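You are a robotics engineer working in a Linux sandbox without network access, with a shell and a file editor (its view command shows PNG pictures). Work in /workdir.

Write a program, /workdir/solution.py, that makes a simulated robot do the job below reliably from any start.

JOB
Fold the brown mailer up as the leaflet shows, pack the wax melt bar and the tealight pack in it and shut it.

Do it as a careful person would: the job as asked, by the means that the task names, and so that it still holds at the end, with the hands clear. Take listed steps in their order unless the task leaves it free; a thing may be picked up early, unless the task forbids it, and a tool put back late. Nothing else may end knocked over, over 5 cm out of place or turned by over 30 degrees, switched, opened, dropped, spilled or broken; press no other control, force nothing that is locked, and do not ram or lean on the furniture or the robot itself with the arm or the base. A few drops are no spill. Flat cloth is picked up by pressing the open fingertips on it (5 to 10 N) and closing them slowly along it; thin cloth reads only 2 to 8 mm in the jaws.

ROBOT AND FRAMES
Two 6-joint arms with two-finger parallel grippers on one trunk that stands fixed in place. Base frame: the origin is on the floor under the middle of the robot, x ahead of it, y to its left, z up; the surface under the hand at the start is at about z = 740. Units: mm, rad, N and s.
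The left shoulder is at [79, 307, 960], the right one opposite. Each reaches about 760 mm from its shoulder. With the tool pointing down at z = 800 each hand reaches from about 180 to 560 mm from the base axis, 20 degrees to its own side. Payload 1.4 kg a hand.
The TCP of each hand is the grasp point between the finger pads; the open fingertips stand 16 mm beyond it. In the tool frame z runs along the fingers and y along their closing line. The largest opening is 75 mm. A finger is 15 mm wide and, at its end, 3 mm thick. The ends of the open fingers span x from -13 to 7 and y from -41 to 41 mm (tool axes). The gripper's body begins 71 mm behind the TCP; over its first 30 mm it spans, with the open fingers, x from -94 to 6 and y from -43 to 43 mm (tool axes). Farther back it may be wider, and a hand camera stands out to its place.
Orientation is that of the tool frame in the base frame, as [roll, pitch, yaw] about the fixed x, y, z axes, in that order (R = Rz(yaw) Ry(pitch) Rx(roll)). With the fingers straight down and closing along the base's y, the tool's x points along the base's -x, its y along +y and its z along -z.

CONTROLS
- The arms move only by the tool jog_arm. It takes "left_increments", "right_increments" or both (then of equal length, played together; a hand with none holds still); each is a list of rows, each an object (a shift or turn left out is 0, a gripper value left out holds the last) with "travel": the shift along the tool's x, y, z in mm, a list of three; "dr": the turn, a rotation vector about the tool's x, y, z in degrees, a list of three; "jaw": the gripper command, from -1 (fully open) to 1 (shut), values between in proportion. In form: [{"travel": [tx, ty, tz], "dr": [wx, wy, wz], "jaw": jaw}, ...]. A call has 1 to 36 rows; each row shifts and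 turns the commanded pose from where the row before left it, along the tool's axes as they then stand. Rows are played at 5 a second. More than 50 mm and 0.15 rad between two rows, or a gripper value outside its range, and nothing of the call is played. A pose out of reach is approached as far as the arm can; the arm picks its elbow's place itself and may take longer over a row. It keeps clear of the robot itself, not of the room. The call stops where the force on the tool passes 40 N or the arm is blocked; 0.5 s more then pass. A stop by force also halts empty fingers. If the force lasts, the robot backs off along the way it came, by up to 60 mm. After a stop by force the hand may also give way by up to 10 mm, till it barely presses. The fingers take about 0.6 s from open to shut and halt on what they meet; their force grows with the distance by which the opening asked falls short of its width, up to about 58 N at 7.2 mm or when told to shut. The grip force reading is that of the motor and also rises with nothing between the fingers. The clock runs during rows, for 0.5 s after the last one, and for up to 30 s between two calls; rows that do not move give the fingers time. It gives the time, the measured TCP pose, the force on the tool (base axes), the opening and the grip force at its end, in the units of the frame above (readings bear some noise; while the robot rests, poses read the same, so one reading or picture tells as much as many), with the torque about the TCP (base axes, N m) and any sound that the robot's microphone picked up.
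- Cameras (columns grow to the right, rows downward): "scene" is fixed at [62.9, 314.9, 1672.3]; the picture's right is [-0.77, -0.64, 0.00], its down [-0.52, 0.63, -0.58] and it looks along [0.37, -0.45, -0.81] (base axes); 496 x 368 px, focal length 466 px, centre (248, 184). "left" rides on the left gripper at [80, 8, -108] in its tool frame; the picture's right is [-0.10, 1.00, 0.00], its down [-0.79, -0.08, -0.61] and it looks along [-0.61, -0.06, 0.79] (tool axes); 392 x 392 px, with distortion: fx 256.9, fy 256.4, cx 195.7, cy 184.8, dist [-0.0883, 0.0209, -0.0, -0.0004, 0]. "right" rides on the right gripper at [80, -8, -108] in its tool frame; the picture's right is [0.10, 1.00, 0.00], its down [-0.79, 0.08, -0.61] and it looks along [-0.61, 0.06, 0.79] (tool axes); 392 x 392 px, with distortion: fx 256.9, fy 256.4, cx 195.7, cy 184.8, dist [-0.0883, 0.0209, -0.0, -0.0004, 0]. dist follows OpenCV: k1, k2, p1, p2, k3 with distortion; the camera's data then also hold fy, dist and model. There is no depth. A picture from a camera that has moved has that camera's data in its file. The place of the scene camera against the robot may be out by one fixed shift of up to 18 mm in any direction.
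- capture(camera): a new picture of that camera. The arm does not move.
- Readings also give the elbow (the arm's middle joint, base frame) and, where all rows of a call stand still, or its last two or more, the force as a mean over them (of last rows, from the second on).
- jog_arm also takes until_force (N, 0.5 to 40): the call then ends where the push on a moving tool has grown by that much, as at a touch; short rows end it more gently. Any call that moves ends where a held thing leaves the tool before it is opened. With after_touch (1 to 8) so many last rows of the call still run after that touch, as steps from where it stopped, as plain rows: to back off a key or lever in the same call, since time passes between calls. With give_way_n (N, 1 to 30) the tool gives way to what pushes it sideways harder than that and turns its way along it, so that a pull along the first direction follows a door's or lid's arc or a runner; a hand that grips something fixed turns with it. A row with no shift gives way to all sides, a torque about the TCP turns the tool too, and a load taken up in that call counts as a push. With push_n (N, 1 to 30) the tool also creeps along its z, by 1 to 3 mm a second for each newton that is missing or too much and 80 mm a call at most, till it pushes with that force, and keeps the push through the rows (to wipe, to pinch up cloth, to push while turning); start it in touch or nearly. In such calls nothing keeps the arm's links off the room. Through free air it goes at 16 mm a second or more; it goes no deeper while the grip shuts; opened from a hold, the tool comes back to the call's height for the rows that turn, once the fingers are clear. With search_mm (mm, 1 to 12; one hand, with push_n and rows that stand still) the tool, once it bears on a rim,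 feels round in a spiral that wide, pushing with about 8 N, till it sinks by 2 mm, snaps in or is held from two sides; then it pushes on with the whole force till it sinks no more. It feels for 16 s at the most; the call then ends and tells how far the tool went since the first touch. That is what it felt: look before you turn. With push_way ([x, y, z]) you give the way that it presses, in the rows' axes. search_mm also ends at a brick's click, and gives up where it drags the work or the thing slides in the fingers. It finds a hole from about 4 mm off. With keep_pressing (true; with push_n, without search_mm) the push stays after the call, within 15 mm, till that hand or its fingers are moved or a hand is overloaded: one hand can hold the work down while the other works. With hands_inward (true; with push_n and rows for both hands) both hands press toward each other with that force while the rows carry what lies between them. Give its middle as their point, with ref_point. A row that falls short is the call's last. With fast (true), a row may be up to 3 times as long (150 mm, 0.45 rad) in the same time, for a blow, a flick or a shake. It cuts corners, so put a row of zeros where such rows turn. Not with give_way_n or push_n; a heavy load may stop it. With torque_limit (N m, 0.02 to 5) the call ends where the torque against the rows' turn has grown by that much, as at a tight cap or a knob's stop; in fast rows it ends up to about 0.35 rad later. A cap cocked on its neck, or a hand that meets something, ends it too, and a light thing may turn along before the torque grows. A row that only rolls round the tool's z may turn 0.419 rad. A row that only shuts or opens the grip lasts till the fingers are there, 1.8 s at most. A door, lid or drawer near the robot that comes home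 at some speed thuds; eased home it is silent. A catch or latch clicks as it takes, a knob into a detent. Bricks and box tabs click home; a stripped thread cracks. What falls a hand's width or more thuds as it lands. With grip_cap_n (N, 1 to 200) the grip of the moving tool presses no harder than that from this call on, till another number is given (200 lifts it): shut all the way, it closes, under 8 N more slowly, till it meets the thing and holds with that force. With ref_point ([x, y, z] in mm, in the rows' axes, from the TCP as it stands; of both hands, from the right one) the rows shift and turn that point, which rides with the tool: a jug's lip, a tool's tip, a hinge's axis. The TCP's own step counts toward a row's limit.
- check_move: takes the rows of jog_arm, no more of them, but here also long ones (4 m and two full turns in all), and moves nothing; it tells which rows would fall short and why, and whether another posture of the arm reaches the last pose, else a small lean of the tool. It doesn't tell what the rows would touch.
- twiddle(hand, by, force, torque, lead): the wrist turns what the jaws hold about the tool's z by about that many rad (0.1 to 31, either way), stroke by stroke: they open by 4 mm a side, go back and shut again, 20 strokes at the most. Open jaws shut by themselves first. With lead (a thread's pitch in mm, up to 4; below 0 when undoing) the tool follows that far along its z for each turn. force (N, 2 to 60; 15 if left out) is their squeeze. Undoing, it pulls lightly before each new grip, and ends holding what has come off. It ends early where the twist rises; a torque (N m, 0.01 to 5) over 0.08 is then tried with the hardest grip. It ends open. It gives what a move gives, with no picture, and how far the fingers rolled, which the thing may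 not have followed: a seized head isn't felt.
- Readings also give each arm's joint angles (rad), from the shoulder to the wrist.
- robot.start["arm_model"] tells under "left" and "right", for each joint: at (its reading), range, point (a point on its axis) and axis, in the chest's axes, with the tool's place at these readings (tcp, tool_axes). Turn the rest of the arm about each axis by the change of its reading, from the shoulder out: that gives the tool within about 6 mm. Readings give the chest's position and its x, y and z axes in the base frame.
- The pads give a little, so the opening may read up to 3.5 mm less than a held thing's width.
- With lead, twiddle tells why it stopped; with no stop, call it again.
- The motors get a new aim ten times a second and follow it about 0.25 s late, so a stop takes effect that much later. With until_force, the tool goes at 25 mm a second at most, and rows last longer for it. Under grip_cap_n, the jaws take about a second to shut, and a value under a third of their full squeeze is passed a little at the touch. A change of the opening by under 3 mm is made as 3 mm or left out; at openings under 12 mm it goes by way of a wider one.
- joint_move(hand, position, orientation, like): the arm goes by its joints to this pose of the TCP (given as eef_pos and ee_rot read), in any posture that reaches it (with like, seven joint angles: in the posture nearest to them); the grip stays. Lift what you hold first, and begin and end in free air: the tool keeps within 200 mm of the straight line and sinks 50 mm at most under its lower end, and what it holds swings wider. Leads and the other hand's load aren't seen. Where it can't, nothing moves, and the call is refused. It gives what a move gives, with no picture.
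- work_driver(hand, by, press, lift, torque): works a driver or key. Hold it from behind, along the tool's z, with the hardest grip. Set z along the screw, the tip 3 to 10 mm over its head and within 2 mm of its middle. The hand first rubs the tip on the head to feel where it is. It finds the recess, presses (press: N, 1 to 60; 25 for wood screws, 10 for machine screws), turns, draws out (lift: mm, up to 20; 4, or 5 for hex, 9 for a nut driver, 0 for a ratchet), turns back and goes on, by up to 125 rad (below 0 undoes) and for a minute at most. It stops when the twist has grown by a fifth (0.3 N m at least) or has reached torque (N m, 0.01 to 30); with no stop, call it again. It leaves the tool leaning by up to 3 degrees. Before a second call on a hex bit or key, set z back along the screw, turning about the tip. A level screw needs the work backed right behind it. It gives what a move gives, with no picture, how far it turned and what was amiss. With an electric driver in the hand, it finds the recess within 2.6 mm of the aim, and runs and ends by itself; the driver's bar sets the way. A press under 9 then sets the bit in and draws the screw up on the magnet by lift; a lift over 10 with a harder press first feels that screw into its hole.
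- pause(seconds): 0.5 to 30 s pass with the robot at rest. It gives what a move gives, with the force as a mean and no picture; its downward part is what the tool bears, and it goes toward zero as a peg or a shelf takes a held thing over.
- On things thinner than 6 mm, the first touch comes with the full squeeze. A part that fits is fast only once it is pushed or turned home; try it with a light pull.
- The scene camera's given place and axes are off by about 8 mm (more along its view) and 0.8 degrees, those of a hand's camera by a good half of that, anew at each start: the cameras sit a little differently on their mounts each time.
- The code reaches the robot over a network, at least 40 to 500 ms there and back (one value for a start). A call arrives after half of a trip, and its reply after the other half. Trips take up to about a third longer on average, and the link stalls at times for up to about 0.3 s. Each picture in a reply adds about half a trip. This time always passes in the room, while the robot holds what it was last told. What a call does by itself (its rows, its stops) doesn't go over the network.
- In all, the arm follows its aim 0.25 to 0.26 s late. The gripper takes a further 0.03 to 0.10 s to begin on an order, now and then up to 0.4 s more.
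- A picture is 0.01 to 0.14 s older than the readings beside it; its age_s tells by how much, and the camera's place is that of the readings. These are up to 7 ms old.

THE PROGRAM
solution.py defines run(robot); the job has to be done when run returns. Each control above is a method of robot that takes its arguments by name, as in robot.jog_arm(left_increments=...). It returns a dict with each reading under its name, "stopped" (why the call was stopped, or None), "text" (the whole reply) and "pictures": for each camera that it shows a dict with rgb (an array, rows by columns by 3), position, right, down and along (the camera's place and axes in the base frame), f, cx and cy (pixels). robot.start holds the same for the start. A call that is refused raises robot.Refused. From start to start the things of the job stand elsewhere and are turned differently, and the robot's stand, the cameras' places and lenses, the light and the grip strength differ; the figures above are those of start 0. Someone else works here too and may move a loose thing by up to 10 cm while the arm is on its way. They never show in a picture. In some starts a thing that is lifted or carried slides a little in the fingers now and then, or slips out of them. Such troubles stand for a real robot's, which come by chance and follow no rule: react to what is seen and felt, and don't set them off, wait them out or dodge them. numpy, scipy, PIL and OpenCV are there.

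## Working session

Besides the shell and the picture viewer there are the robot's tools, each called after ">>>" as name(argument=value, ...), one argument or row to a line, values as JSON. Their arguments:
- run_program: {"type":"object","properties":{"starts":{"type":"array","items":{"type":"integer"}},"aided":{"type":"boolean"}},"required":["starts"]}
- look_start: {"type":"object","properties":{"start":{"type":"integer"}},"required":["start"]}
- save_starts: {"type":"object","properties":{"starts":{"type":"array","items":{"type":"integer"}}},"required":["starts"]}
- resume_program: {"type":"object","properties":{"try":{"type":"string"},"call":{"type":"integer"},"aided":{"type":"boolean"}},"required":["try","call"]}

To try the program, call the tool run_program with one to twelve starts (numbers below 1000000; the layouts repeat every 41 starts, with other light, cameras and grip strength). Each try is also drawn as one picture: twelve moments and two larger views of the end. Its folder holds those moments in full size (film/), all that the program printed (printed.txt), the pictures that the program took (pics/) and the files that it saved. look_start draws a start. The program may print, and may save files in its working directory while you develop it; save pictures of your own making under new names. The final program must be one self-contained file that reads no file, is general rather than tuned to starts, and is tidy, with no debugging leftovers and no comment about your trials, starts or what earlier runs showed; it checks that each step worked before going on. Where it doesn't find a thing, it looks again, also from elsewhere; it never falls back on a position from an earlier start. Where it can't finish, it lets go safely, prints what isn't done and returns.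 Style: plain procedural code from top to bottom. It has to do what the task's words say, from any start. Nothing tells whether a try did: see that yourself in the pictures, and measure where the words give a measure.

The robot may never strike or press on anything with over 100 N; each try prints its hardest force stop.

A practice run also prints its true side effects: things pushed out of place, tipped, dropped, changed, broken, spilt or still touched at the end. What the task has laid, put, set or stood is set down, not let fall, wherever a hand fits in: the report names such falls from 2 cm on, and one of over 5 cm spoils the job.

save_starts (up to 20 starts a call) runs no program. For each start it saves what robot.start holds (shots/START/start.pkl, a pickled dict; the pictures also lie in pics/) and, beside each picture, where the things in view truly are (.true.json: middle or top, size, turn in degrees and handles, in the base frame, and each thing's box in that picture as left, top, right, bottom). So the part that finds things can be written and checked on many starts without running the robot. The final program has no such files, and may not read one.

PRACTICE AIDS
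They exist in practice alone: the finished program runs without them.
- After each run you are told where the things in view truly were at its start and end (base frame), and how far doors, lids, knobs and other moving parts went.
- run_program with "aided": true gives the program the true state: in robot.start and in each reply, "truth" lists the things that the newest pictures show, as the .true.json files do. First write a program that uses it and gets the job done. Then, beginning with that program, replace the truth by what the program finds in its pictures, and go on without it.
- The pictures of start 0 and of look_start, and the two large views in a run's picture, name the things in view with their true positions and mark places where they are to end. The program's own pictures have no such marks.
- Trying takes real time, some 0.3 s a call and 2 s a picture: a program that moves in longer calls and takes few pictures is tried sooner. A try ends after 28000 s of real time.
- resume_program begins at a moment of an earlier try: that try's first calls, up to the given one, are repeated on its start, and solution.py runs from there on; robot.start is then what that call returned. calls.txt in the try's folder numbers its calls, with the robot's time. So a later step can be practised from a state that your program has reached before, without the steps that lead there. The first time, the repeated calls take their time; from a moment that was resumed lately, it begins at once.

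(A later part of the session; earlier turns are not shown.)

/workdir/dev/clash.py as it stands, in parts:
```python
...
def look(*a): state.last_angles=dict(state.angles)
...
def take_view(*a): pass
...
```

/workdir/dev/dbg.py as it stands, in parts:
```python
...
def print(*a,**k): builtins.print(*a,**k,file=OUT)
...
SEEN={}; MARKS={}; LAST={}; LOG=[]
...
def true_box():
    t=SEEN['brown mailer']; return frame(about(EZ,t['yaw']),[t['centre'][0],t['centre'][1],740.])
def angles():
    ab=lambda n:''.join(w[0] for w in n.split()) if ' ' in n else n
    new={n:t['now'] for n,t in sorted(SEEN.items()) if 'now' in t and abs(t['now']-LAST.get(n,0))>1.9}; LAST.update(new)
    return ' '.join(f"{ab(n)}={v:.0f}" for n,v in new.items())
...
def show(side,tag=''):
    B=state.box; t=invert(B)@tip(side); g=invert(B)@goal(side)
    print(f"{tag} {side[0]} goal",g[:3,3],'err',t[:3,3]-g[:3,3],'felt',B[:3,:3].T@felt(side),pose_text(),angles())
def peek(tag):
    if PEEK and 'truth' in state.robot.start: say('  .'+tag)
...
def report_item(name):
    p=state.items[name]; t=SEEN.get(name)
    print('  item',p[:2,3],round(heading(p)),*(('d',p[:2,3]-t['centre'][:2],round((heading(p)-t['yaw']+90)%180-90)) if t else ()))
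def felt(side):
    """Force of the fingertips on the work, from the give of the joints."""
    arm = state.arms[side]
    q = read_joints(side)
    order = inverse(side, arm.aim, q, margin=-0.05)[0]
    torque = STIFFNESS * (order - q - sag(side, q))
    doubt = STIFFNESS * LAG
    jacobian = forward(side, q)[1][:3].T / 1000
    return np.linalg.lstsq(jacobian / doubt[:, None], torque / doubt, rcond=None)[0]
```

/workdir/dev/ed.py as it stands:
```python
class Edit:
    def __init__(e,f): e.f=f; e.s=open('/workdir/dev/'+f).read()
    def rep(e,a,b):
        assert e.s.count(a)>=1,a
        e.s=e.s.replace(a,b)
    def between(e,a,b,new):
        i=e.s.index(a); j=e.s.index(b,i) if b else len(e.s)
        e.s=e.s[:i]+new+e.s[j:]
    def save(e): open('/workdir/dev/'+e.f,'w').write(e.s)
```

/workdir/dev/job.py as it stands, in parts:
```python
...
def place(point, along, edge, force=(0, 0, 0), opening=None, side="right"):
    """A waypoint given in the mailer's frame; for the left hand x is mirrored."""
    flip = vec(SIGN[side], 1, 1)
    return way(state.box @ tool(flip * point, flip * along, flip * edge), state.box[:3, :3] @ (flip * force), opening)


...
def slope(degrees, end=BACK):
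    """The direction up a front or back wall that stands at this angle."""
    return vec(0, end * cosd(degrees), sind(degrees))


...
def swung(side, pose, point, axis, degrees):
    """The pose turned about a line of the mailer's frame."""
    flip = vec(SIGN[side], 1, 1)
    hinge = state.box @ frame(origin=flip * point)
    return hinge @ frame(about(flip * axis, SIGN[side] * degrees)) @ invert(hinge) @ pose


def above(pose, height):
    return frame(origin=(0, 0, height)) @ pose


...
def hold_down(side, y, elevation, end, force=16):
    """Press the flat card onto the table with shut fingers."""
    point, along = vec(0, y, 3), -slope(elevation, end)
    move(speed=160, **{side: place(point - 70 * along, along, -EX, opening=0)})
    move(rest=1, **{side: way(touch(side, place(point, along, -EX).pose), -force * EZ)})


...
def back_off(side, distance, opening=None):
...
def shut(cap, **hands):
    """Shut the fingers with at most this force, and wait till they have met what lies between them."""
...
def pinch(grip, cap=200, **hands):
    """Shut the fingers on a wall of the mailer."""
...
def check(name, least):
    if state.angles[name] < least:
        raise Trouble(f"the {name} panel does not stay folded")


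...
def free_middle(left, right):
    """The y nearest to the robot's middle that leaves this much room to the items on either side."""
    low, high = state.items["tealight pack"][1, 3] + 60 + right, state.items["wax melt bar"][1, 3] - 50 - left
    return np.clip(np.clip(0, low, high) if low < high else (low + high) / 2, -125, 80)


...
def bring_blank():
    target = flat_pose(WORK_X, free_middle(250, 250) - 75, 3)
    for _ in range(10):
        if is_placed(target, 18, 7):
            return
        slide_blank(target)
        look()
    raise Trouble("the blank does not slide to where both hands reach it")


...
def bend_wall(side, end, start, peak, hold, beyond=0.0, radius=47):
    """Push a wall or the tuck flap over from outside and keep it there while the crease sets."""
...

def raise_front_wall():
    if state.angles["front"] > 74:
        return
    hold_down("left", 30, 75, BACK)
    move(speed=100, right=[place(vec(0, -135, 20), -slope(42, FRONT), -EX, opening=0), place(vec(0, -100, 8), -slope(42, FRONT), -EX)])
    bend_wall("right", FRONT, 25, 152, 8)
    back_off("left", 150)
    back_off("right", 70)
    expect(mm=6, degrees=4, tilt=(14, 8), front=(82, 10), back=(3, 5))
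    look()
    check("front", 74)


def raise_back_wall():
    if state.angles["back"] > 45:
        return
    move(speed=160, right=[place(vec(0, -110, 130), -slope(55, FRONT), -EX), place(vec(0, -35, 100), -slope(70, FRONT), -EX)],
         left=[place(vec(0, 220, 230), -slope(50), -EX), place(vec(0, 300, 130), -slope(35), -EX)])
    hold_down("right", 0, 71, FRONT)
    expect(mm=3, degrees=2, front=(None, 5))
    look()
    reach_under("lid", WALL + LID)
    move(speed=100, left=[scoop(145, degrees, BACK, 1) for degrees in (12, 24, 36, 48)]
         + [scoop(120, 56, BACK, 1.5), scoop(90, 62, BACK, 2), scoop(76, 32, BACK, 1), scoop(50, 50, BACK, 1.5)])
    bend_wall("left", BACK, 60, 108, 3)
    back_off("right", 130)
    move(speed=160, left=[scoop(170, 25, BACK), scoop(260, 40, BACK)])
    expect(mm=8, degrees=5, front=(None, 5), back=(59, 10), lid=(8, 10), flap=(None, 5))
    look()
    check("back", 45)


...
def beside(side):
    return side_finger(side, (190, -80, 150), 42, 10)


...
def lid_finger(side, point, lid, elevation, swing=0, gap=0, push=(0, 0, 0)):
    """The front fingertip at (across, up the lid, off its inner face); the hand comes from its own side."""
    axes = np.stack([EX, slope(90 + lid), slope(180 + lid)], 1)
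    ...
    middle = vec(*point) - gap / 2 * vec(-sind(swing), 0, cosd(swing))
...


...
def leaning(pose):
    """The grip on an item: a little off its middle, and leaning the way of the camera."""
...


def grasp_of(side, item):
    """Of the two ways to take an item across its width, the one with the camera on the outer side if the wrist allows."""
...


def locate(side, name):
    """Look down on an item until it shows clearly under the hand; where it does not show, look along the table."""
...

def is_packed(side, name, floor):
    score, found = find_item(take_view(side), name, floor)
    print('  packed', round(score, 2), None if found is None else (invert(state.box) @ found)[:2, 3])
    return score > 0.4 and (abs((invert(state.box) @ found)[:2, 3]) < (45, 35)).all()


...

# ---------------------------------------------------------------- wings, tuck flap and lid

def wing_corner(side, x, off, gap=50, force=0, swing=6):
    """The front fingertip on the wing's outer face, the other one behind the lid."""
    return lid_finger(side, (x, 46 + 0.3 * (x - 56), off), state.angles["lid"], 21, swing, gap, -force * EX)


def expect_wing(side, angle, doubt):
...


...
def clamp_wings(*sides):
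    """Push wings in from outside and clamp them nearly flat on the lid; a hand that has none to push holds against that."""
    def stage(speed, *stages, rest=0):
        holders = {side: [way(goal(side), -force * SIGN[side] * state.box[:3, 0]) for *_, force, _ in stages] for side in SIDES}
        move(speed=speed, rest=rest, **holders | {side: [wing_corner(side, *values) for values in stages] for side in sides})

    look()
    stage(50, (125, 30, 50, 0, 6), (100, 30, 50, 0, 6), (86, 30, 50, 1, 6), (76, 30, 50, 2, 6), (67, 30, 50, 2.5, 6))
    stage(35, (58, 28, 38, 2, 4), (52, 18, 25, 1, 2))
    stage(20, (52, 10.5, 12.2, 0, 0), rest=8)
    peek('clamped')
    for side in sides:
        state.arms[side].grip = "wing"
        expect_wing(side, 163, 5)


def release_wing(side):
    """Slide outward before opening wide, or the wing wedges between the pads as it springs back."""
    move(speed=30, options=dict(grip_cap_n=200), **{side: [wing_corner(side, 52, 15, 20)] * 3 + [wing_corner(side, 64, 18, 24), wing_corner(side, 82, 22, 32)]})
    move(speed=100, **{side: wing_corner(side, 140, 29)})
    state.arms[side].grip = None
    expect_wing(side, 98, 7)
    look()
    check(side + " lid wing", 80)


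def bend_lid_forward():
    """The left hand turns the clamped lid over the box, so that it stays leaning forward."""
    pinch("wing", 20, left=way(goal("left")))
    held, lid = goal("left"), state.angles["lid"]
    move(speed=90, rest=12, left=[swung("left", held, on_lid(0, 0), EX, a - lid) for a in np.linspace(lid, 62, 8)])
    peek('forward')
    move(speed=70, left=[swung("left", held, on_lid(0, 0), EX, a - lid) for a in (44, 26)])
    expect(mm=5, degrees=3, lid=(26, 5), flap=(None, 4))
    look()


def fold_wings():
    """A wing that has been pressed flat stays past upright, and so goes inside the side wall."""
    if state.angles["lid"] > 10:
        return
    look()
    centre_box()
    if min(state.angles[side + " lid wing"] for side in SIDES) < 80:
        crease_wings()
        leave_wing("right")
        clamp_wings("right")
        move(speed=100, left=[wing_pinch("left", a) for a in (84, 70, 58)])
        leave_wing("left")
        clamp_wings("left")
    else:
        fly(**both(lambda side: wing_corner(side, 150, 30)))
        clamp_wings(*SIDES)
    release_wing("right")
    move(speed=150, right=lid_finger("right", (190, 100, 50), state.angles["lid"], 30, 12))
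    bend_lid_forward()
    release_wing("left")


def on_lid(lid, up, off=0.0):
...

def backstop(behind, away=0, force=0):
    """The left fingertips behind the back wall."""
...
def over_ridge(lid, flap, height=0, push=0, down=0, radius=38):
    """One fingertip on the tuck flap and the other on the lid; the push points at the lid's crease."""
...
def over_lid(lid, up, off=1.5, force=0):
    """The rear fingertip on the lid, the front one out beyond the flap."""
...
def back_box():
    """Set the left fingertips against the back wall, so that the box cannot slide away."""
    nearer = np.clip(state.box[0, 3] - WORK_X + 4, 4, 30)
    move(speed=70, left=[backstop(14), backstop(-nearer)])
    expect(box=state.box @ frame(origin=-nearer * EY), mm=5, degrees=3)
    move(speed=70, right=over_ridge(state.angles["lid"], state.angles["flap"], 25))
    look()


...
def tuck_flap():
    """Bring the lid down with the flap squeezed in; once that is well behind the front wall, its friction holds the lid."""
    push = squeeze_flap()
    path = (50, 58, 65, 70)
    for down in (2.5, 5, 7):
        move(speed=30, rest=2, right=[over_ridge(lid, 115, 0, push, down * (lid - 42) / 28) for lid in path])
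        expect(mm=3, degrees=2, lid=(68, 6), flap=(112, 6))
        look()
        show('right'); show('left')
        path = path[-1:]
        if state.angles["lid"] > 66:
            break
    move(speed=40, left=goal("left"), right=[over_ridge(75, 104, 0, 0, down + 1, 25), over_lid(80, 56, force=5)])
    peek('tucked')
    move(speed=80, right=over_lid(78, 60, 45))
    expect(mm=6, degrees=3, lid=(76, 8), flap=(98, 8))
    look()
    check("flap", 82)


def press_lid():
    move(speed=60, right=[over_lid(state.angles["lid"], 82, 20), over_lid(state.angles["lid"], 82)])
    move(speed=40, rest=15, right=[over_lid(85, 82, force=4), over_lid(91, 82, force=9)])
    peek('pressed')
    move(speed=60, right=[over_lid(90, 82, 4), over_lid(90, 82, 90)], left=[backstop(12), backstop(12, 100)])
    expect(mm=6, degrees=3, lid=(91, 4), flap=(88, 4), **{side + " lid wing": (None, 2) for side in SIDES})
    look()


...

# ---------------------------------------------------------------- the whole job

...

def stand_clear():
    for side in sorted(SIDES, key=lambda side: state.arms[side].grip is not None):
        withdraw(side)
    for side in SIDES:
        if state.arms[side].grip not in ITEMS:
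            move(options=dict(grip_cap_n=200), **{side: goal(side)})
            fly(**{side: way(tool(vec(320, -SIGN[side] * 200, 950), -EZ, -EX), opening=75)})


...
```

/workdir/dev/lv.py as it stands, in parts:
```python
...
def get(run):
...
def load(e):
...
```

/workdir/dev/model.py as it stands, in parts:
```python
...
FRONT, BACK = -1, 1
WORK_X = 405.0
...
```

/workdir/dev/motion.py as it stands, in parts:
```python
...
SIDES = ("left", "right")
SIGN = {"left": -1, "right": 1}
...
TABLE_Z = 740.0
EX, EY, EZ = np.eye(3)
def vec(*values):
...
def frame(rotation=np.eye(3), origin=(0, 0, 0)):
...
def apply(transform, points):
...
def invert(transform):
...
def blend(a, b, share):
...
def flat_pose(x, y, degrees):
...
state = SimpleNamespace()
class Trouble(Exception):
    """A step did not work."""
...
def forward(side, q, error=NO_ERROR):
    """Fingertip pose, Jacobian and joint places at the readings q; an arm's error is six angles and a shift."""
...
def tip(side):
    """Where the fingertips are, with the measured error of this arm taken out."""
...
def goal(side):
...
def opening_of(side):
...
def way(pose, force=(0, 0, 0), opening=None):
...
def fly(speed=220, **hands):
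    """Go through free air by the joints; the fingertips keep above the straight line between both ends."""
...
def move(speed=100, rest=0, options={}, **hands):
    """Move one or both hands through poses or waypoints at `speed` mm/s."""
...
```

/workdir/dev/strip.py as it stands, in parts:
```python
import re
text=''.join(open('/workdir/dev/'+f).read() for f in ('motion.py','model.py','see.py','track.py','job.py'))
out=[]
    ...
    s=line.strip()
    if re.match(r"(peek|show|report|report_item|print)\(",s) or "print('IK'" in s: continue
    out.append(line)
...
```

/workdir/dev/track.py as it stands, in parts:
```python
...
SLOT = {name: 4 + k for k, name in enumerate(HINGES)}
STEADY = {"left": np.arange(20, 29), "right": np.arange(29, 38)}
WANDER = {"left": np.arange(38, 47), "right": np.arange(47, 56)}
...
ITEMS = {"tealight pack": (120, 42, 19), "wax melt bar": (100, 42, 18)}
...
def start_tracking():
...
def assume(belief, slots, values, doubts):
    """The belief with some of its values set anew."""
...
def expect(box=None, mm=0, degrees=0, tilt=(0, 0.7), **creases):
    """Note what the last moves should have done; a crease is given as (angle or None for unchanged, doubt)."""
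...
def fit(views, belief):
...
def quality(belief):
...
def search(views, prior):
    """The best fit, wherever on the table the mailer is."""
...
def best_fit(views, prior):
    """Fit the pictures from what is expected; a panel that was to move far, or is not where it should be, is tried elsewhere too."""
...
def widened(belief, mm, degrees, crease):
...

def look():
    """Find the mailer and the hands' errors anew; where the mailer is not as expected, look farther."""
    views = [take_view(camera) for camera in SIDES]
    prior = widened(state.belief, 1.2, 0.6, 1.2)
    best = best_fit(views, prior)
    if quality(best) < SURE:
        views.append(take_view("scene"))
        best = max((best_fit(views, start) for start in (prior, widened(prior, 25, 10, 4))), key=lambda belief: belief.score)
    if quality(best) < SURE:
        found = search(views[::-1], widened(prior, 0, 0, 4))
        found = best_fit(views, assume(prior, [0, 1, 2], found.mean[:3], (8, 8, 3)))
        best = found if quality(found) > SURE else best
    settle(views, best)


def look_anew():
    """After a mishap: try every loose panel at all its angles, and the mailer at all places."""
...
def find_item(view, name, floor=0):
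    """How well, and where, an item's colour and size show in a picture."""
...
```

```bash
cd /workdir/dev; cat > t9.py <<'E'
import sys; sys.argv=['x']; __name__='m'
exec(open('/workdir/dev/lv.py').read())
for d in sorted(glob.glob('/workdir/runs/101_*')):
    L,state.arms=pickle.load(open(d+'/log.pkl','rb'))
    for k,e in enumerate(L):
        if e['step']!='shut_lid' or e['prior'][0][SLOT['lid']]<74: continue
        vs=load(e)[:2]; prior=widened(state.belief,1.2,.6,1.2); out=[]
        for lid,flap in ((91,88),(79,98),(66,104),(44,68)):
            p=assume(prior,[SLOT['lid'],SLOT['flap']],(lid,flap),(5,6))
            b=max(fit(vs,p),fit(vs[::-1],p),key=lambda b:b.score)
            out.append('%.0f/%.0f s%.0f q%.2f'%(b.mean[SLOT['lid']],b.mean[SLOT['flap']],b.score,quality(b)))
        print(d[-7:],k,'true %.0f/%.0f'%(e['seen']['lid']['now'],e['seen']['flap']['now']),' | '.join(out))
E
python3 t9.py
```

```text
_start1 45 true 42/71 93/88 s13 q0.19 | 80/98 s18 q0.32 | 66/104 s17 q0.28 | 43/70 s56 q0.74
_start1 46 true 46/68 90/88 s8 q0.12 | 80/99 s12 q0.20 | 48/103 s21 q0.33 | 47/69 s45 q0.66
_start1 47 true 46/68 94/88 s28 q0.36 | 80/98 s22 q0.27 | 48/101 s31 q0.35 | 48/70 s46 q0.56
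start15 44 true 76/101 78/88 s39 q0.67 | 77/98 s43 q0.73 | 76/104 s41 q0.69 | 41/63 s7 q0.09
start15 45 true 92/88 87/88 s43 q0.66 | 85/96 s40 q0.63 | 82/99 s33 q0.51 | 46/68 s11 q0.17
start20 46 true 74/102 77/88 s37 q0.62 | 77/98 s40 q0.69 | 76/104 s39 q0.65 | 47/69 s5 q0.06
start20 47 true 92/88 91/86 s47 q0.65 | 86/98 s46 q0.66 | 79/96 s32 q0.47 | 46/76 s11 q0.16
start22 46 true 74/102 77/88 s37 q0.67 | 77/98 s40 q0.72 | 75/104 s38 q0.67 | 46/67 s8 q0.12
start22 47 true 92/88 93/84 s47 q0.65 | 85/96 s42 q0.62 | 81/95 s29 q0.45 | 47/66 s10 q0.15
start26 43 true 72/103 75/88 s36 q0.60 | 73/98 s41 q0.67 | 72/104 s41 q0.66 | 39/58 s4 q0.04
start26 44 true 80/98 82/92 s44 q0.65 | 81/93 s45 q0.68 | 80/95 s41 q0.60 | 50/67 s9 q0.13
start28 43 true 74/102 77/88 s35 q0.62 | 76/98 s38 q0.68 | 75/104 s36 q0.63 | 53/68 s8 q0.13
start28 44 true 92/88 93/88 s51 q0.69 | 87/98 s47 q0.68 | 85/104 s39 q0.58 | 45/72 s12 q0.17
start30 44 true 65/106 82/88 s20 q0.37 | 67/98 s36 q0.66 | 66/104 s39 q0.72 | 64/60 s18 q0.29
start30 45 true 92/88 88/86 s45 q0.68 | 84/98 s41 q0.65 | 81/94 s32 q0.53 | 51/76 s11 q0.17
start32 47 true 77/100 81/88 s41 q0.69 | 80/98 s42 q0.71 | 79/104 s39 q0.65 | 50/68 s5 q0.07
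start32 48 true 92/88 93/86 s52 q0.71 | 87/98 s46 q0.65 | 85/104 s37 q0.54 | 51/72 s10 q0.14
start35 45 true 67/105 89/88 s17 q0.28 | 68/98 s37 q0.64 | 67/104 s40 q0.68 | 41/63 s3 q0.04
start35 46 true 92/88 93/83 s47 q0.65 | 87/98 s43 q0.62 | 85/104 s33 q0.49 | 46/68 s9 q0.13
_start5 42 true 76/101 79/88 s40 q0.68 | 78/98 s43 q0.73 | 77/104 s40 q0.68 | 30/58 s4 q0.05
_start5 43 true 92/88 88/87 s48 q0.69 | 86/98 s45 q0.66 | 83/98 s36 q0.54 | 46/69 s12 q0.17
_start8 43 true 78/100 79/88 s44 q0.66 | 78/98 s46 q0.71 | 77/104 s43 q0.65 | 39/68 s18 q0.25
_start8 44 true 79/99 81/91 s38 q0.61 | 80/98 s39 q0.62 | 78/102 s33 q0.53 | 48/71 s6 q0.10
```

```bash
cd /workdir/runs; for s in 30 35 28; do echo "=== $s"; sed -n '/^shut_lid/,$p' 101_start$s/dev.txt | grep -v '^ l goal' | cut -c1-150; done
```

```text
=== 30
shut_lid 765 c336
  L39 c339 q0.61 [422 -20 y-87]  | d[3 6 0] | lt~81 li~100
  L40 c343 q0.57 [405 -21 y-87]  | lt~81 li~100
  L41 c347 q0.65 [404 -21 y-87] flap=110 lid=42 | lt~81 li~100
 r goal [ -1.   -7.6 109.1] err [3.3 1.7 2.6] felt [-1.1  2.7 -3. ] [404 -21 y-87] 
  L42 c350 q0.69 [404 -21 y-87] flap=115 | lt~81 li~100
 r goal [ -0.9  -6.8 106.8] err [3.3 3.8 3.3] felt [-1.6  5.  -6.2] [404 -21 y-87] 
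  L43 c353 q0.57 [404 -21 y-87] lid=69 | lt~81 li~100
 r goal [  1.9 -20.4  74.7] err [1.6 2.3 0.4] felt [0.2 3.3 0.6] [404 -21 y-87] 
    .tucked [403 -21 y-87] flap=106 lid=65
  L44 c357 q0.72 [399 -22 y-88]  | flap~98 lt~81 li~100
    .pressed [399 -22 y-88] flap=88 lid=92
  L45 c362 q0.68 [399 -22 y-88]  | lt~81 li~100
IK left miss 8 lean 17 [0.06, 1.12, 0.42, 1.5, 0.83, 0.01]
IK left miss 8 lean 11 [0.04, 1.05, 0.42, 1.5, 1.0, -0.0]
=== 35
shut_lid 802 c357
  L40 c360 q0.64 [422 -18 y-89] 
IK left miss 0 lean 6 [0.34, 1.49, 0.42, 1.13, 0.64, 0.33]
  L41 c364 q0.51 [400 -19 y-87] 
  L42 c368 q0.59 [399 -19 y-87] flap=113 lid=40
 r goal [ -4.7  -8.  108.4] err [1.7 2.5 3.7] felt [-0.   2.1 -0.7] [399 -19 y-87] 
  L43 c371 q0.62 [399 -19 y-87] flap=115
 r goal [ -0.9  -7.3 106.8] err [-1.9  3.2  5. ] felt [ 0.2  4.  -4.9] [399 -19 y-87] 
  L44 c374 q0.53 [400 -20 y-87] lid=72
 r goal [  1.2 -18.4  71.8] err [-1.7  1.2  1.1] felt [1.5 2.3 1.6] [400 -20 y-87] 
    .tucked [402 -20 y-87] flap=105 lid=67
  L45 c378 q0.68 [398 -22 y-87]  | flap~98
    .pressed [399 -22 y-87] flap=88 lid=92
  L46 c383 q0.64 [399 -22 y-87] 
IK left miss 21 lean 24 [0.08, 1.12, 0.42, 1.5, 0.96, 0.19]
IK left miss 10 lean 9 [0.04, 1.05, 0.42, 1.5, 1.06, 0.09]
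=== 28
shut_lid 736 c334
  L38 c338 q0.34* [429 -15 y-86]  | lt~81 li~100 rlw~91
  L39 c342 q0.53 [405 -16 y-85]  | lt~81 li~100 rlw~92
  L40 c346 q0.61 [403 -16 y-85] flap=115 lid=41 | d[-4 -7 -1] | lt~81 li~100 rlw~92
 r goal [ -4.3  -7.1 108.3] err [3.8 2.8 1.4] felt [-1.1  2.4 -2.8] [403 -16 y-85] 
  L41 c349 q0.62 [403 -16 y-85]  | d[-4 -8 -1] | lt~81 li~100
 r goal [ -0.6  -7.  106.8] err [0.7 2.9 2. ] felt [-0.7  4.9 -3.7] [403 -16 y-85] 
  L42 c352 q0.53 [403 -16 y-85] lid=72 | d[-3 -8 -0] | lt~81 li~100 rlw~92
 r goal [ -2.1 -19.6  73.7] err [-0.3  1.5 -1.3] felt [2.  1.  3.4] [403 -16 y-85] 
    .tucked [402 -16 y-85] flap=102
  L43 c356 q0.68 [401 -17 y-85] lid=74 | lt~81 li~100 rlw~92
    .pressed [401 -17 y-85] flap=88 lid=92
  L44 c361 q0.69 [401 -17 y-85]  | lt~80 li~100 rlw~92
IK left miss 0 lean 11 [-0.02, 1.08, 0.67, 1.5, 0.65, -0.04]
```

```bash
cd /workdir/dev; python3 lv.py 101_start8 33 34 35 36 37 38 39 40
```

```text
(no output)
```

View /workdir/v/m.png

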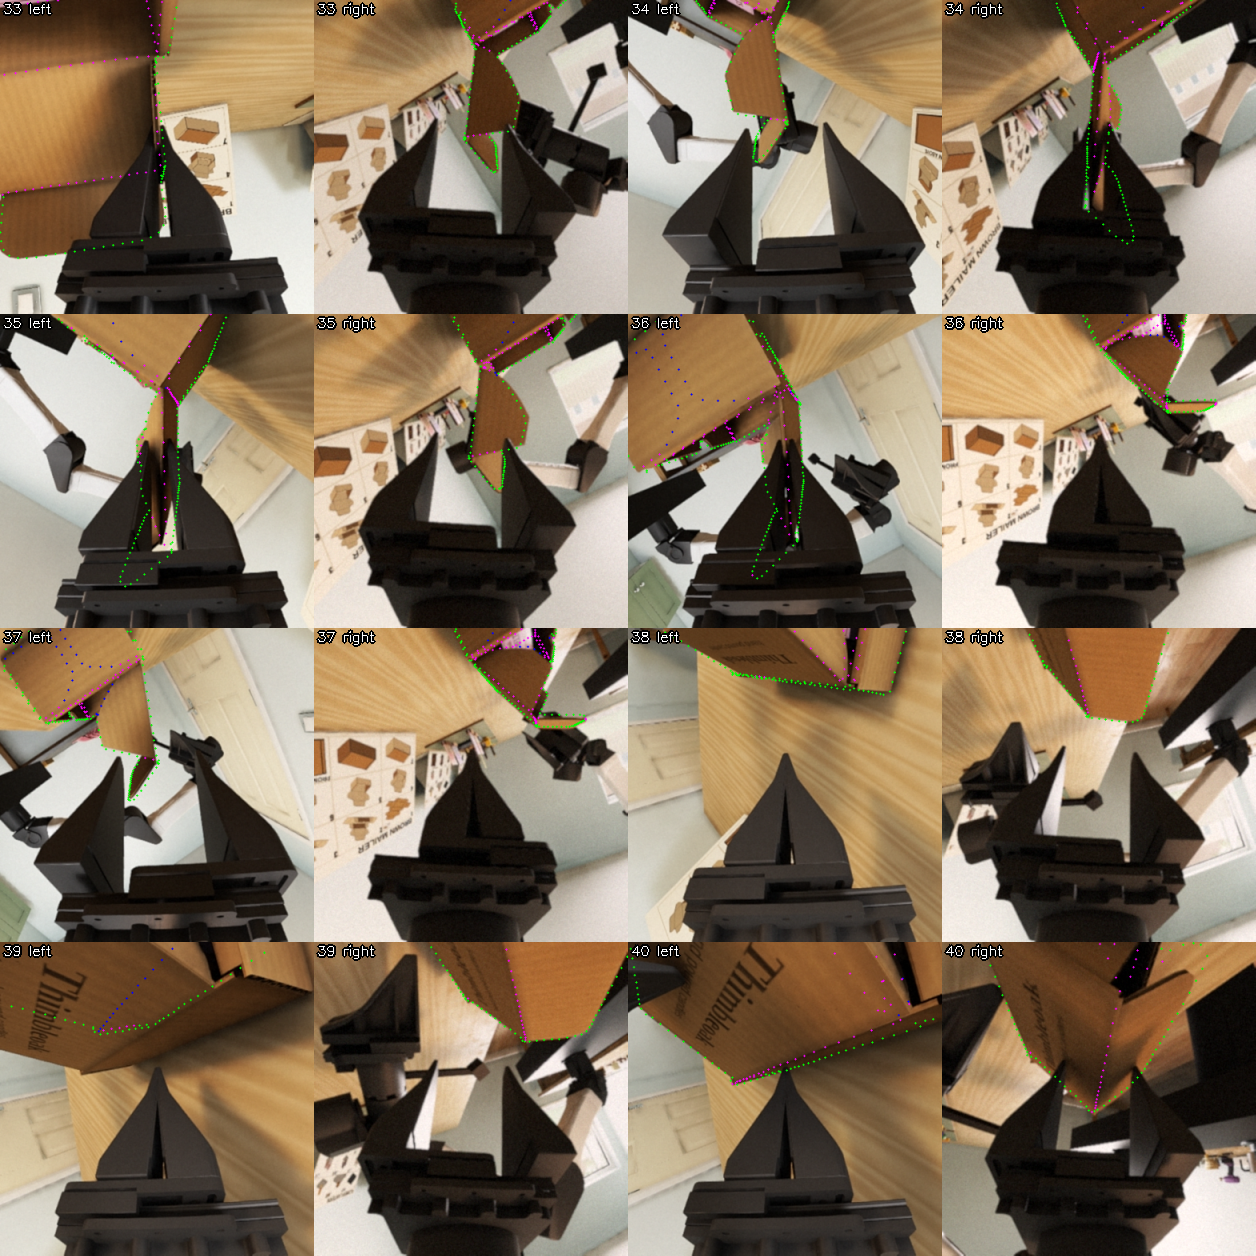

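```bash
cd /workdir/dev; cat > t10.py <<'E'
import sys; A=sys.argv[1:]; sys.argv=['x']; __name__='m'
exec(open('/workdir/dev/lv.py').read())
L=get(A[0])
for k in range(int(A[1]),int(A[2])+1):
    e=L[k]; vs=load(e); out=[]
    for v in vs:
        if v.camera=='scene': continue
        p=[ (invert(flat_pose(*m[:3]))@forward(v.camera,v.joints,m[STEADY[v.camera]]+m[WANDER[v.camera]])[0])[:3,3] for m in (e['prior'][0],e['mean'],L[min(k+2,len(L)-1)]['mean']*(np.arange(62)>2)+e['mean']*(np.arange(62)<=2))]
        m=e['mean']; sh=forward(v.camera,v.joints,m[STEADY[v.camera]]+m[WANDER[v.camera]])[0][:3,3]-forward(v.camera,v.joints)[0][:3,3]
        out.append('%s tip prior %s post %s shift %s'%(v.camera[0],p[0].round(),p[1].round(),sh.round()))
    print(k,e['mean'][:3].round(),e['seen']['brown mailer']['centre'][:2],*out)
E
python3 t10.py 101_start8 30 44
```

```text
30 [405.   2. -90.] [400.0, 3.0] l tip prior [-42.  -2. 105.] post [-43.  -3. 103.] shift [  1. -13.   2.] r tip prior [187. -77. 152.] post [187. -79. 153.] shift [ 1. -4.  4.]
31 [405.   1. -90.] [400.0, 3.0] l tip prior [-187.  -79.  155.] post [-188.  -79.  155.] shift [1. 1. 5.] r tip prior [187. -79. 153.] post [185. -79. 152.] shift [ 1. -3.  4.]
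32 [405.   1. -90.] [400.0, 3.0] l tip prior [-156.   74.  130.] post [-157.   72.  128.] shift [-1.  3.  7.] r tip prior [157.  88. 117.] post [158.  89. 115.] shift [  4. -11.   6.]
33 [410.   2. -89.] [402.0, 0.0] l tip prior [-72.  57. 125.] post [-71.  53. 124.] shift [ -2. -11.   6.] r tip prior [139.  93. 131.] post [145.  86. 127.] shift [  7. -12.   5.]
34 [407.   1. -88.] [407.0, 5.0] l tip prior [-141.   91.  133.] post [-144.  101.  139.] shift [10.  4. 11.] r tip prior [ 48.  80. 110.] post [ 47.  77. 106.] shift [  5. -13.   4.]
35 [416.  -4. -81.] [410.0, -12.0] l tip prior [-51.  73. 106.] post [-48.  65.  97.] shift [-0. -1.  2.] r tip prior [141. 101. 123.] post [147.  77. 119.] shift [  7. -11.   2.]
36 [424. -10. -81.] [421.0, -14.0] l tip prior [-46.  41.  98.] post [-58.  33.  95.] shift [-7.  0. 19.] r tip prior [189.  76. 173.] post [183.  65. 173.] shift [  2. -12.   4.]
37 [427. -13. -81.] [424.0, -20.0] l tip prior [-140.   21.  136.] post [-142.   17.  137.] shift [-11.  -0.  22.] r tip prior [183.  65. 174.] post [178.  65. 176.] shift [  3. -10.   6.]
38 [414. -13. -81.] [424.0, -20.0] l tip prior [-80.  78. 107.] post [-78. 105. 112.] shift [16.  2. 10.] r tip prior [ -7.  12. 224.] post [ -6.  20. 226.] shift [  0. -13.   5.]
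39 [355. -34. -63.] [362.0, -36.0] l tip prior [ 1. 53. 58.] post [ 21. 104.  55.] shift [10.  1.  8.] r tip prior [ -3.  13. 188.] post [  5.  63. 186.] shift [  2. -12.   5.]
40 [398. -36. -62.] [383.0, -25.0] l tip prior [23. 99. 58.] post [ 1. 58. 57.] shift [ 5. -0.  8.] r tip prior [  0.   6. 113.] post [-19. -26. 113.] shift [  9. -14.   0.]
41 [402. -32. -61.] [393.0, -29.0] l tip prior [ 1. 66. 47.] post [ 3. 58. 43.] shift [ 2. -1.  5.] r tip prior [ -9.  -0. 114.] post [ -5.  -6. 116.] shift [  8. -15.   3.]
42 [405. -33. -59.] [397.0, -33.0] l tip prior [ 3. 59. 44.] post [ 1. 57. 43.] shift [2. 1. 4.] r tip prior [ -3. -18.  73.] post [ -3. -21.  72.] shift [  6. -16.  -5.]
43 [406. -33. -59.] [398.0, -33.0] l tip prior [ 2. 60. 42.] post [ 1. 58. 41.] shift [0. 1. 4.] r tip prior [ -4. -27. 130.] post [ -2. -25. 129.] shift [ 10. -14.   2.]
44 [404. -31. -58.] [398.0, -33.0] l tip prior [-71.  88. 112.] post [-70.  88. 109.] shift [-4.  4. 10.] r tip prior [ -3. -62. 163.] post [  2. -60. 162.] shift [ 10. -15.   1.]
```

```bash
cd /workdir/dev; cp job.py job_101.py; cp track.py track_101.py; cat > e1.py <<'E'
from ed import Edit
e=Edit('job.py')
e.between("def is_packed(","# ---------------------------------------------------------------- wings, tuck",'''def in_box(side, x, y, height):
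    """The grip on an item whose underside is at this place in the mailer."""
    return leaning(place(vec(SIGN[side] * x, y, height + 7), -EZ, EX, side=side).pose)


def find_packed(side, name, floor):
    """Look into the mailer from above. Gives the item's place in it, or None."""
    fly(**{side: place(vec(-10, 0, 120), -EZ, EX, opening=72, side=side)})
    look()
    score, found = find_item(state.views[SIDES.index(side)], name, floor + ITEMS[name][2] / 2)
    offset = (invert(state.box) @ found)[:2, 3] if score > 0.4 else vec(99, 99)
    report_packed(name, score, offset)
    return offset if (abs(offset) < (45, 35)).all() else None


def check_grip(side, name):
    state.arms[side].grip = name if 34 < opening_of(side) < 48 else None
    if not state.arms[side].grip:
        raise Trouble(f"the {name} is not between the fingers")


def pick_up(side, name):
    grasp = leaning(grasp_of(side, locate(side, name)))
    report_item(name)
    move(speed=100, rest=1, **{side: [above(grasp, 50), grasp]})
    shut(14, **{side: grasp})
    check_grip(side, name)
    state.tried.add(name)
    move(speed=130, **{side: above(grasp, 90)})
    check_grip(side, name)


def slip_of(side, name):
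    """By how much the held item has slid along the mailer's width beyond what the walls allow."""
    middle = (tip(side) @ invert(leaning(np.eye(4))))[:3, 3]
    score, found = find_item(state.views[SIDES.index(side)], name, middle[2] - TABLE_Z - 9)
    slip = np.clip((found[:3, 3] - middle) @ state.box[:3, 0], -30, 30) if score > 0.55 else 0.0
    room = 68 - ITEMS[name][0] / 2
    print('  slip', round(score, 2), round(slip, 1))
    return slip - np.clip(slip, -room, room)


def set_down(side, name, x, floor):
    move(speed=60, rest=1, **{side: in_box(side, x, 0, floor - 1)})
    check_grip(side, name)
    show(side, 'down')
    move(rest=2, **{side: way(goal(side), opening=52)})
    state.arms[side].grip = None
    move(speed=100, options=dict(grip_cap_n=200), **{side: in_box(side, x, 0, 90)})


def carry_in(side, name, floor):
    fly(speed=160, **{side: in_box(side, 190 * SIGN[side], 0, 95)})
    check_grip(side, name)
    move(speed=120, **{side: in_box(side, 30 * SIGN[side], 0, 95)})
    look()
    check_grip(side, name)
    x = -slip_of(side, name)
    move(speed=60, **{side: [in_box(side, x, 0, 85), in_box(side, x, 0, 65)]})
    set_down(side, name, x, floor)


def shift_packed(side, name, floor, offset, x):
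    """Take an item again where it lies in the mailer, and set it down at x."""
    start = offset[0], np.clip(offset[1], -6, 6)
    move(speed=80, rest=1, **{side: [way(in_box(side, *start, 90), opening=58), in_box(side, *start, 65), in_box(side, *start, floor + 1)]})
    shut(14, **{side: goal(side)})
    check_grip(side, name)
    move(speed=40, **{side: [in_box(side, *start, floor + 8), in_box(side, x, 0, floor + 8)]})
    set_down(side, name, x, floor)


def pack(side, name, floor, middle, slack):
    """Lay an item in the middle of the mailer, so that the lid's wings pass on both sides of it."""
    if state.arms[side].grip != name and (name not in state.tried or find_packed(side, name, floor) is None):
        pick_up(side, name)
    if state.arms[side].grip == name:
        carry_in(side, name, floor)
    for _ in range(4):
        offset = find_packed(side, name, floor)
        if offset is None:
            break
        if abs(offset[0] - middle) < slack:
            return fly(**{side: beside(side)})
        shift_packed(side, name, floor, offset, middle)
    raise Trouble(f"the {name} does not lie in the middle of the mailer")


def pack_tealights():
    pack("right", "tealight pack", 3, 4, 3)


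def pack_wax():
    pack("left", "wax melt bar", 22, 2, 9)


''')
e.rep("(x, 46 + 0.3 * (x - 56), off)","(x, 42 + 0.35 * (x - 56), off)")
e.rep('''    def stage(speed, *stages, rest=0):
        holders = {side: [way(goal(side), -force * SIGN[side] * state.box[:3, 0]) for *_, force, _ in stages] for side in SIDES}
        move(speed=speed, rest=rest, **holders | {side: [wing_corner(side, *values) for values in stages] for side in sides})
''','''    def stage(speed, *stages, rest=0):
        holders = {side: [way(goal(side), -force * SIGN[side] * state.box[:3, 0]) for *_, force, _ in stages] for side in SIDES}
        move(speed=speed, rest=rest, **holders | {side: [wing_corner(side, *values) for values in stages] for side in sides})
''')
e.rep("stage(20, (52, 10.5, 12.2, 0, 0), rest=8)","stage(20, (52, 13, 15, 0, 0), rest=8)")
e.rep("expect_wing(side, 163, 5)","expect_wing(side, 159, 5)")
e.rep('''def release_wing(side):
''','''def release_wing(side):
''')
e.between("def bend_lid_forward():","def fold_wings():",'''def bend_lid_forward():
    """The left hand turns the clamped lid over the box, so that it stays leaning forward."""
    pinch("wing", 20, left=wing_corner("left", 52, 7))
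    held, lid = goal("left"), state.angles["lid"]
    move(speed=90, rest=12, left=[swung("left", held, on_lid(0, 0), EX, a - lid) for a in np.linspace(lid, 62, 8)])
    peek('forward')
    target = flat_pose(WORK_X - 10, np.clip(state.box[1, 3], -40, 40), -90)
    move(speed=70, left=[blend(state.box, target, share) @ invert(state.box) @ swung("left", held, on_lid(0, 0), EX, a - lid)
                         for a, share in ((44, 0.3), (26, 1))])
    expect(box=target, mm=10, degrees=4, lid=(26, 5), flap=(None, 4))


''')
e.rep('''pinch("wing", 20, left=wing_corner("left", 52, 7))''','''pinch("wing", 20, left=wing_corner("left", 52, 4.5))''')
e.rep('''    move(speed=150, right=lid_finger("right", (190, 100, 50), state.angles["lid"], 30, 12))
''','''    move(speed=150, right=lid_finger("right", (190, 100, 50), state.angles["lid"], 30, 12))
''')
e.rep("move(speed=70, left=[backstop(14), backstop(-nearer)])","move(speed=70, left=[backstop(15, 100), backstop(14), backstop(-nearer)])")
e.rep("right=[over_ridge(75, 104, 0, 0, down + 1, 25), over_lid(80, 56, force=5)])","rest=2, right=[over_ridge(75, 104, 0, 0, down + 1, 25), over_lid(80, 56, force=6), over_lid(83, 58, force=9)])")
e.rep('''    move(speed=80, right=over_lid(78, 60, 45))
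    expect(mm=6, degrees=3, lid=(76, 8), flap=(98, 8))
    look()
    check("flap", 82)
''','''    move(speed=80, right=over_lid(78, 60, 45))
    expect(mm=6, degrees=3, lid=(76, 8), flap=(98, 8))
    look(SHUT, SPRUNG)
    check("flap", 82)
''')
e.between("def press_lid():","# ---------------------------------------------------------------- the whole job",'''def look_at_lid():
    fly(left=backstop(-85, 170), right=lid_finger("right", (190, 100, 50), 0, 30, 12))
    look(SHUT, TUCKED, SPRUNG)


def press_lid():
    move(speed=60, right=[over_lid(state.angles["lid"], 82, 20), over_lid(state.angles["lid"], 82)])
    move(speed=40, rest=15, right=[over_lid(85, 82, force=4), over_lid(91, 82, force=9)])
    peek('pressed')
    move(speed=60, right=[over_lid(90, 82, 4), over_lid(90, 82, 90)])
    expect(mm=6, degrees=3, lid=(91, 4), flap=(88, 4))


def shut_lid():
    look_at_lid()
    if state.angles["lid"] > 85:
        return
    fly(right=over_ridge(state.angles["lid"], state.angles["flap"], 60))
    look()
    if state.angles["lid"] < 60 or state.angles["flap"] < 82:
        back_box()
        tuck_flap()
        move(speed=80, left=[backstop(12), backstop(12, 100)])
    press_lid()
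    look_at_lid()
    check("lid", 85)


''')
e.rep('''# ---------------------------------------------------------------- wings, tuck flap and lid
''','''# ---------------------------------------------------------------- wings, tuck flap and lid

SHUT, TUCKED, SPRUNG = {"lid": 91, "flap": 88}, {"lid": 78, "flap": 99}, {"lid": 44, "flap": 68}

''')
e.between("def raise_front_wall():","def raise_back_wall():",'''def raise_front_wall():
    """The front wall has to stay nearly upright by itself, or its ears stand too high for the side walls."""
    for peak in (155, 165, 175):
        if state.angles["front"] > 80.5:
            return
        hold_down("left", 30, 64, BACK)
        start = max(state.angles["front"] - 30, 0)
        move(speed=100, right=[place(vec(0, -135, 20 + start / 2), -slope(42, FRONT), -EX, opening=0), place(vec(0, -100, 8 + start / 2), -slope(42, FRONT), -EX)])
        bend_wall("right", FRONT, max(start, 25), peak, 8)
        back_off("left", 150)
        back_off("right", 70)
        expect(mm=6, degrees=4, tilt=(11, 6), front=(83, 8), back=(3, 5))
        look()
    check("front", 76)


''')
e.rep("target = flat_pose(WORK_X, free_middle(250, 250) - 75, 3)","target = flat_pose(WORK_X, free_middle(225, 250) - 75, 3)")
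e.rep('''    stand_clear()
    if state.views:
        look_anew()
''','''    stand_clear()
    expect(**{name: (0.6 * angle, 8) for name, angle in state.angles.items() if angle > 120})
    if state.views:
        look_anew()
''')
e.save()
e=Edit('track.py')
e.rep('''def look():
    """Find the mailer and the hands' errors anew; where the mailer is not as expected, look farther."""
    views = [take_view(camera) for camera in SIDES]
    prior = widened(state.belief, 1.2, 0.6, 1.2)
    best = best_fit(views, prior)
''','''def look(*others):
    """Find the mailer and the hands' errors anew, trying `others` as angles too; where the mailer is not as expected, look farther."""
    views = [take_view(camera) for camera in SIDES]
    prior = widened(state.belief, 1.2, 0.6, 1.2)
    starts = [prior] + [assume(prior, [SLOT[name] for name in angles], list(angles.values()), 5) for angles in others]
    best = max((best_fit(views, start) for start in starts), key=lambda belief: belief.score)
''')
e.save()
e=Edit('dbg.py')
e.rep("def felt(side):",'''def report_packed(name,score,offset):
    t=SEEN.get(name)
    print('  packed',round(score,2),offset,*(('true',apply(invert(true_box()),t['centre'])[:2]) if t else ()))
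def felt(side):''')
e.save()
e=Edit('strip.py'); e.rep("report_item|","report_item|report_packed|"); e.save()
E
python3 e1.py && ./B; sed -n 1,74p clash.py; cat dry.py
```

```text
import sys,pickle,inspect
for f in ('motion.py','model.py','see.py','track.py','job.py'): exec(compile(open('/workdir/dev/'+f).read(),f,'exec'))
np.set_printoptions(precision=0,suppress=True,linewidth=200)
def hand_cloud(gap):
    P=[]
    for d in np.arange(0,88,4.):
        t=np.interp(d,(0,10,20,30,40,50,65,87),(6,8,12,18,28,39,61,61))/2
        for x in np.linspace(-6-d,6,int((12+d)/5)+2):
            for s in(-1,1):
                for y in (gap/2,min(gap/2+t,max(43,gap/2+5))): P.append((x,s*y,-d,0 if d<18 else 1))
    for d in (88,95,102,110,117):
        for x in np.arange(-94,7,6.): P+=[(x,s*(52 if d>90 else 43),-d,2) for s in(-1,1)]
        for y in np.arange(-43,44,6.): P+=[(x,y,-d,2) for x in(-94,6)]
    for d in np.arange(120,230,10.): P+=[(-44+36*cosd(a),36*sind(a),-d,3) for a in range(0,360,15)]
    P+=[(80+a,b,-124+c-12,4) for a in(-22,-11,0,11,22) for b in(-28,-14,0,14,28) for c in(-22,0,14)]
    P+=[(x,y,-160,4) for x in range(0,80,8) for y in(-10,10)]
    return np.array(P,float)
PART=['tip','finger','body','wrist','camera']
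DT=[cv2.distanceTransform(np.uint8(PANEL_MAP!=k),cv2.DIST_L2,5) for k in range(len(NAMES))]
def gaps(W):
    out=[]
    for k,T in enumerate(panel_poses(state.belief.mean)):
        q=apply(invert(T),W); c=np.round(q[:,:2]-MAP_CORNER); cc=np.clip(c,0,(449,399)).astype(int)
        out.append(np.hypot(DT[k][cc[:,1],cc[:,0]]+np.linalg.norm(c-cc,axis=1),q[:,2]-1.5))
    return np.array(out)
TRACE={s:[] for s in SIDES}; _order=order_for; LIMIT=14; STRICT=False
def order_for(side,q,force=np.zeros(3)):
    TRACE[side].append(forward(side,q)[0]); return _order(side,q,force)
def play(rows,**o):
    from scipy.spatial import cKDTree
    line=[f.lineno for f in inspect.stack() if f.filename=='job.py'][::-1]; text=''; n=len(next(iter(rows.values()))); C={}
    for side in SIDES:
        arm=state.arms[side]; T=TRACE[side] or [goal(side)]; best={}; C[side]=[]
        for k in range(n):
            if side in rows and rows[side][k][1] is not None: arm.jaw=jaw_for(rows[side][k][1])
            H=hand_cloud((1-arm.jaw)*37.5); C[side].append(apply(T[min(k,len(T)-1)],H[:,:3]))
            if side not in rows or k>=len(T): continue
            for W in ([C[side][-1]]+([(C[side][-1]+C[side][-2])/2] if k else [])):
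              G=gaps(W)
              for p in range(5):
                g=G[:,H[:,3]==p].min(1); i=g.argmin()
                if g[i]<best.get(p,(LIMIT if p else 0,))[0]: best[p]=(g[i],NAMES[i],k)
                z=W[H[:,3]==p,2].min()-740
                if p>1 and z<best.get(p,(LIMIT,))[0]: best[p]=(z,'table',k)
        if best: text+=' %s:'%side[0]+','.join('%s-%s %.0f@%d/%d'%(PART[p],v[1].replace('left','l').replace('right','r'),v[0],v[2]+1,n) for p,v in best.items())
        TRACE[side]=[]; state.reply[side+"_opening"]=41 if s.__name__[:4]=="pack" else 4
    d=min(cKDTree(a).query(b)[0].min() for a,b in list(zip(*C.values()))[::2])
    if d<25: text+=' HANDS %.0f'%d
    if text and SHOW: print('  ',line,text)
    state.clicks+=1; return True
def read_joints(side): return state.arms[side].goal if hasattr(state.arms[side],'goal') else np.array(state.reply[side+"_joint angles"])[JOINTS]
def look(*a): state.last_angles=dict(state.angles)
def peek(t): pass
def show(*a): pass
def is_packed(*a): return True
def slip_of(*a): return 0
def locate(side,name):
    fly(**{side: way(above(grasp_of(side, state.items[name]), 125), opening=72)}); return state.items[name]
def take_view(*a): pass
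def note_items(*a): pass
def report_item(*a): pass
if __name__=='__main__':
    st=pickle.load(open('/workdir/shots/0/start.pkl','rb')); set_up(SimpleNamespace(start=st)); start_tracking()
    middle=float(sys.argv[1]); names=sys.argv[2:]; SHOW=False; s=survey
    state.items={'tealight pack':flat_pose(430,middle-300,90),'wax melt bar':flat_pose(430,middle+290,90)}
    expect(box=flat_pose(WORK_X,free_middle(250,250)-75,3)); overlook(); _print=print
    for s in STEPS[1:]:
        SHOW=not names or any(s.__name__.startswith(n) for n in names)
        print=_print if SHOW else lambda *a:None
        print(s.__name__)
        try: s()
        except Trouble as t: print('  T',t)
        if s.__name__=='lift_lid': expect(back=(6,3))
        if s.__name__=='raise_back_wall': expect(back=(54,3),lid=(2,2))
import pickle,sys,types,json,glob
for f in ('motion.py','model.py','dbg.py','job.py'): exec(open(f).read())
def play(rows,**o):
    for s in rows:
        state.arms[s].aim=rows[s][-1][0]
    return True
read_tip=lambda s: forward(s,state.arms[s].goal)[0] if hasattr(state.arms[s],'goal') else rt0(s)
```

```bash
cd /workdir/dev; python3 - <<'E'
from ed import Edit
e=Edit('job.py'); e.rep('''pinch("wing", 20, left=wing_corner("left", 52, 4.5))''','''pinch("wing", 20, left=way(goal("left")))'''); e.save()
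e=Edit('clash.py'); e.rep("def is_packed(*a): return True","""CNT=[0]
def find_item(view,name,floor):
    CNT[0]+=1; return 1,state.box@frame(origin=((-12,3)[CNT[0]%2==0],5,0))
def report_packed(*a): pass
state.views=[0,0]"""); e.rep("start_tracking()\n","start_tracking(); state.views=[0,0]\n"); e.save()
E
./B; python3 clash.py -20 raise_front pack fold_w shut | cut -c1-210
```

```text
raise_front_wall
   [255, 43]  l:finger-base 10@3/4
   [255, 43]  l:finger-base 10@1/2
   [258, 207]  r:finger-front 0@5/9,body-r front ear 3@9/9
   [258, 211]  r:finger-front 1@1/17,body-r front ear 3@1/17
   [258, 211]  r:finger-front 1@1/17,body-r front ear 3@1/17
   [258, 213]  r:finger-front 0@4/7,body-r front ear 8@1/7
   [259, 53, 49]  l:finger-base 10@1/3
   [259, 55]  l:finger-base 10@1/8
pack_tealights
   [723, 711, 693, 680]  r:finger-back 10@1/3
   [723, 711, 693, 682]  r:finger-lid 12@1/6
   [723, 718, 699]  r:finger-back 5@10/11
   [723, 718, 703, 680]  r:finger-back 10@1/3
   [723, 718, 703, 682]  r:finger-lid 12@1/6
pack_wax
   [727, 711, 693, 680]  l:finger-lid 13@1/3
   [727, 718, 699]  l:finger-back 7@9/10
   [727, 718, 703, 680]  l:finger-lid 13@1/3
fold_wings
   [808, 750, 72, 65]  l:finger-l lid wing 2@1/5 r:finger-r lid wing 0@1/5
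   [808, 753]  l:finger-l lid wing 0@1/21 r:finger-flap 5@19/21
   [808, 753]  l:finger-flap 5@20/22 r:finger-flap 9@1/22
   [808, 753]  l:finger-flap 9@1/5
   [810, 770, 767]  l:finger-l lid wing 0@1/10 r:finger-r lid wing 0@8/10
   [810, 771, 767]  l:finger-l lid wing 0@1/4 r:finger-r lid wing 0@4/4
   [810, 772, 767]  l:finger-l lid wing 0@1/10 r:finger-r lid wing 0@2/10
   [811]  l:finger-l lid wing 0@2/9
   [812, 758]  l:finger-l lid wing 13@2/16
   [813, 770, 767]  l:finger-l lid wing 0@8/10 r:finger-r lid wing 0@1/10
   [813, 771, 767]  l:finger-l lid wing 0@4/4 r:finger-r lid wing 0@1/4
   [813, 772, 767]  l:finger-l lid wing 0@2/10 r:finger-r lid wing 0@1/10
   [817, 781]  r:finger-lid 0@2/12
   [819, 791, 72, 65]  l:finger-lid 0@1/5
   [819, 793]  l:finger-lid 0@1/35
   [819, 796]  l:finger-l top 10@1/11
   [820, 781]  l:finger-l lid wing 0@2/12
shut_lid
   [916, 853]  l:finger-back 2@17/17
   [917, 878, 862]  r:finger-lid 9@4/4
   [917, 878, 865]  l:finger-back 6@1/15 r:finger-flap 0@9/15
   [917, 878, 865]  l:finger-back 6@1/4 r:finger-flap 8@1/4
   [917, 878, 865]  l:finger-back 6@1/4 r:finger-flap 8@1/4
   [917, 881]  r:finger-lid 0@11/20
   [917, 888]  l:finger-back 6@1/18 r:finger-lid 0@16/18
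IK left miss 6 lean 9 [0.22, 1.33, 0.42, 1.5, 0.79, 0.01]
   [919, 903]  r:finger-lid 0@4/19
   [919, 905]  r:finger-lid 0@1/9
```

```bash
cd /workdir/dev; python3 - <<'E'
from ed import Edit
e=Edit('job.py'); e.rep("backstop(15, 100), backstop(14)","backstop(0, 100), backstop(14)"); e.rep("backstop(12), backstop(12, 100)","backstop(12), backstop(0, 100)"); e.save()
E
./B; python3 clash.py -20 shut | cut -c1-210; cat > sm.py <<'E'
import sys,glob,re
for d in sorted(glob.glob('/workdir/runs/%s_*'%sys.argv[1])):
    t=open(d+'/dev.txt').read()
    if len(sys.argv)>3: t=t[t.find('\n'+sys.argv[3]):]
    if len(sys.argv)>4: t=t[:t.find('\n'+sys.argv[4])]
    L=[re.sub(r' +',' ',re.sub(r'l[ti]~\d+|r[ti]~\d+','',l)).strip(' |') for l in t.splitlines() if re.search(sys.argv[2],l)]
    print(d.split('start')[-1]+':','; '.join(x[:110] for x in L))
E
```

```text
shut_lid
   [916, 853]  l:finger-back 2@16/16
   [917, 878, 862]  r:finger-lid 9@4/4
   [917, 878, 865]  l:finger-back 6@1/15 r:finger-flap 0@9/15
   [917, 878, 865]  l:finger-back 6@1/4 r:finger-flap 8@1/4
   [917, 878, 865]  l:finger-back 6@1/4 r:finger-flap 8@1/4
   [917, 881]  r:finger-lid 0@11/20
   [917, 888]  l:finger-back 6@1/18 r:finger-lid 0@16/18
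   [919, 903]  r:finger-lid 0@4/19
   [919, 905]  r:finger-lid 0@1/9
```

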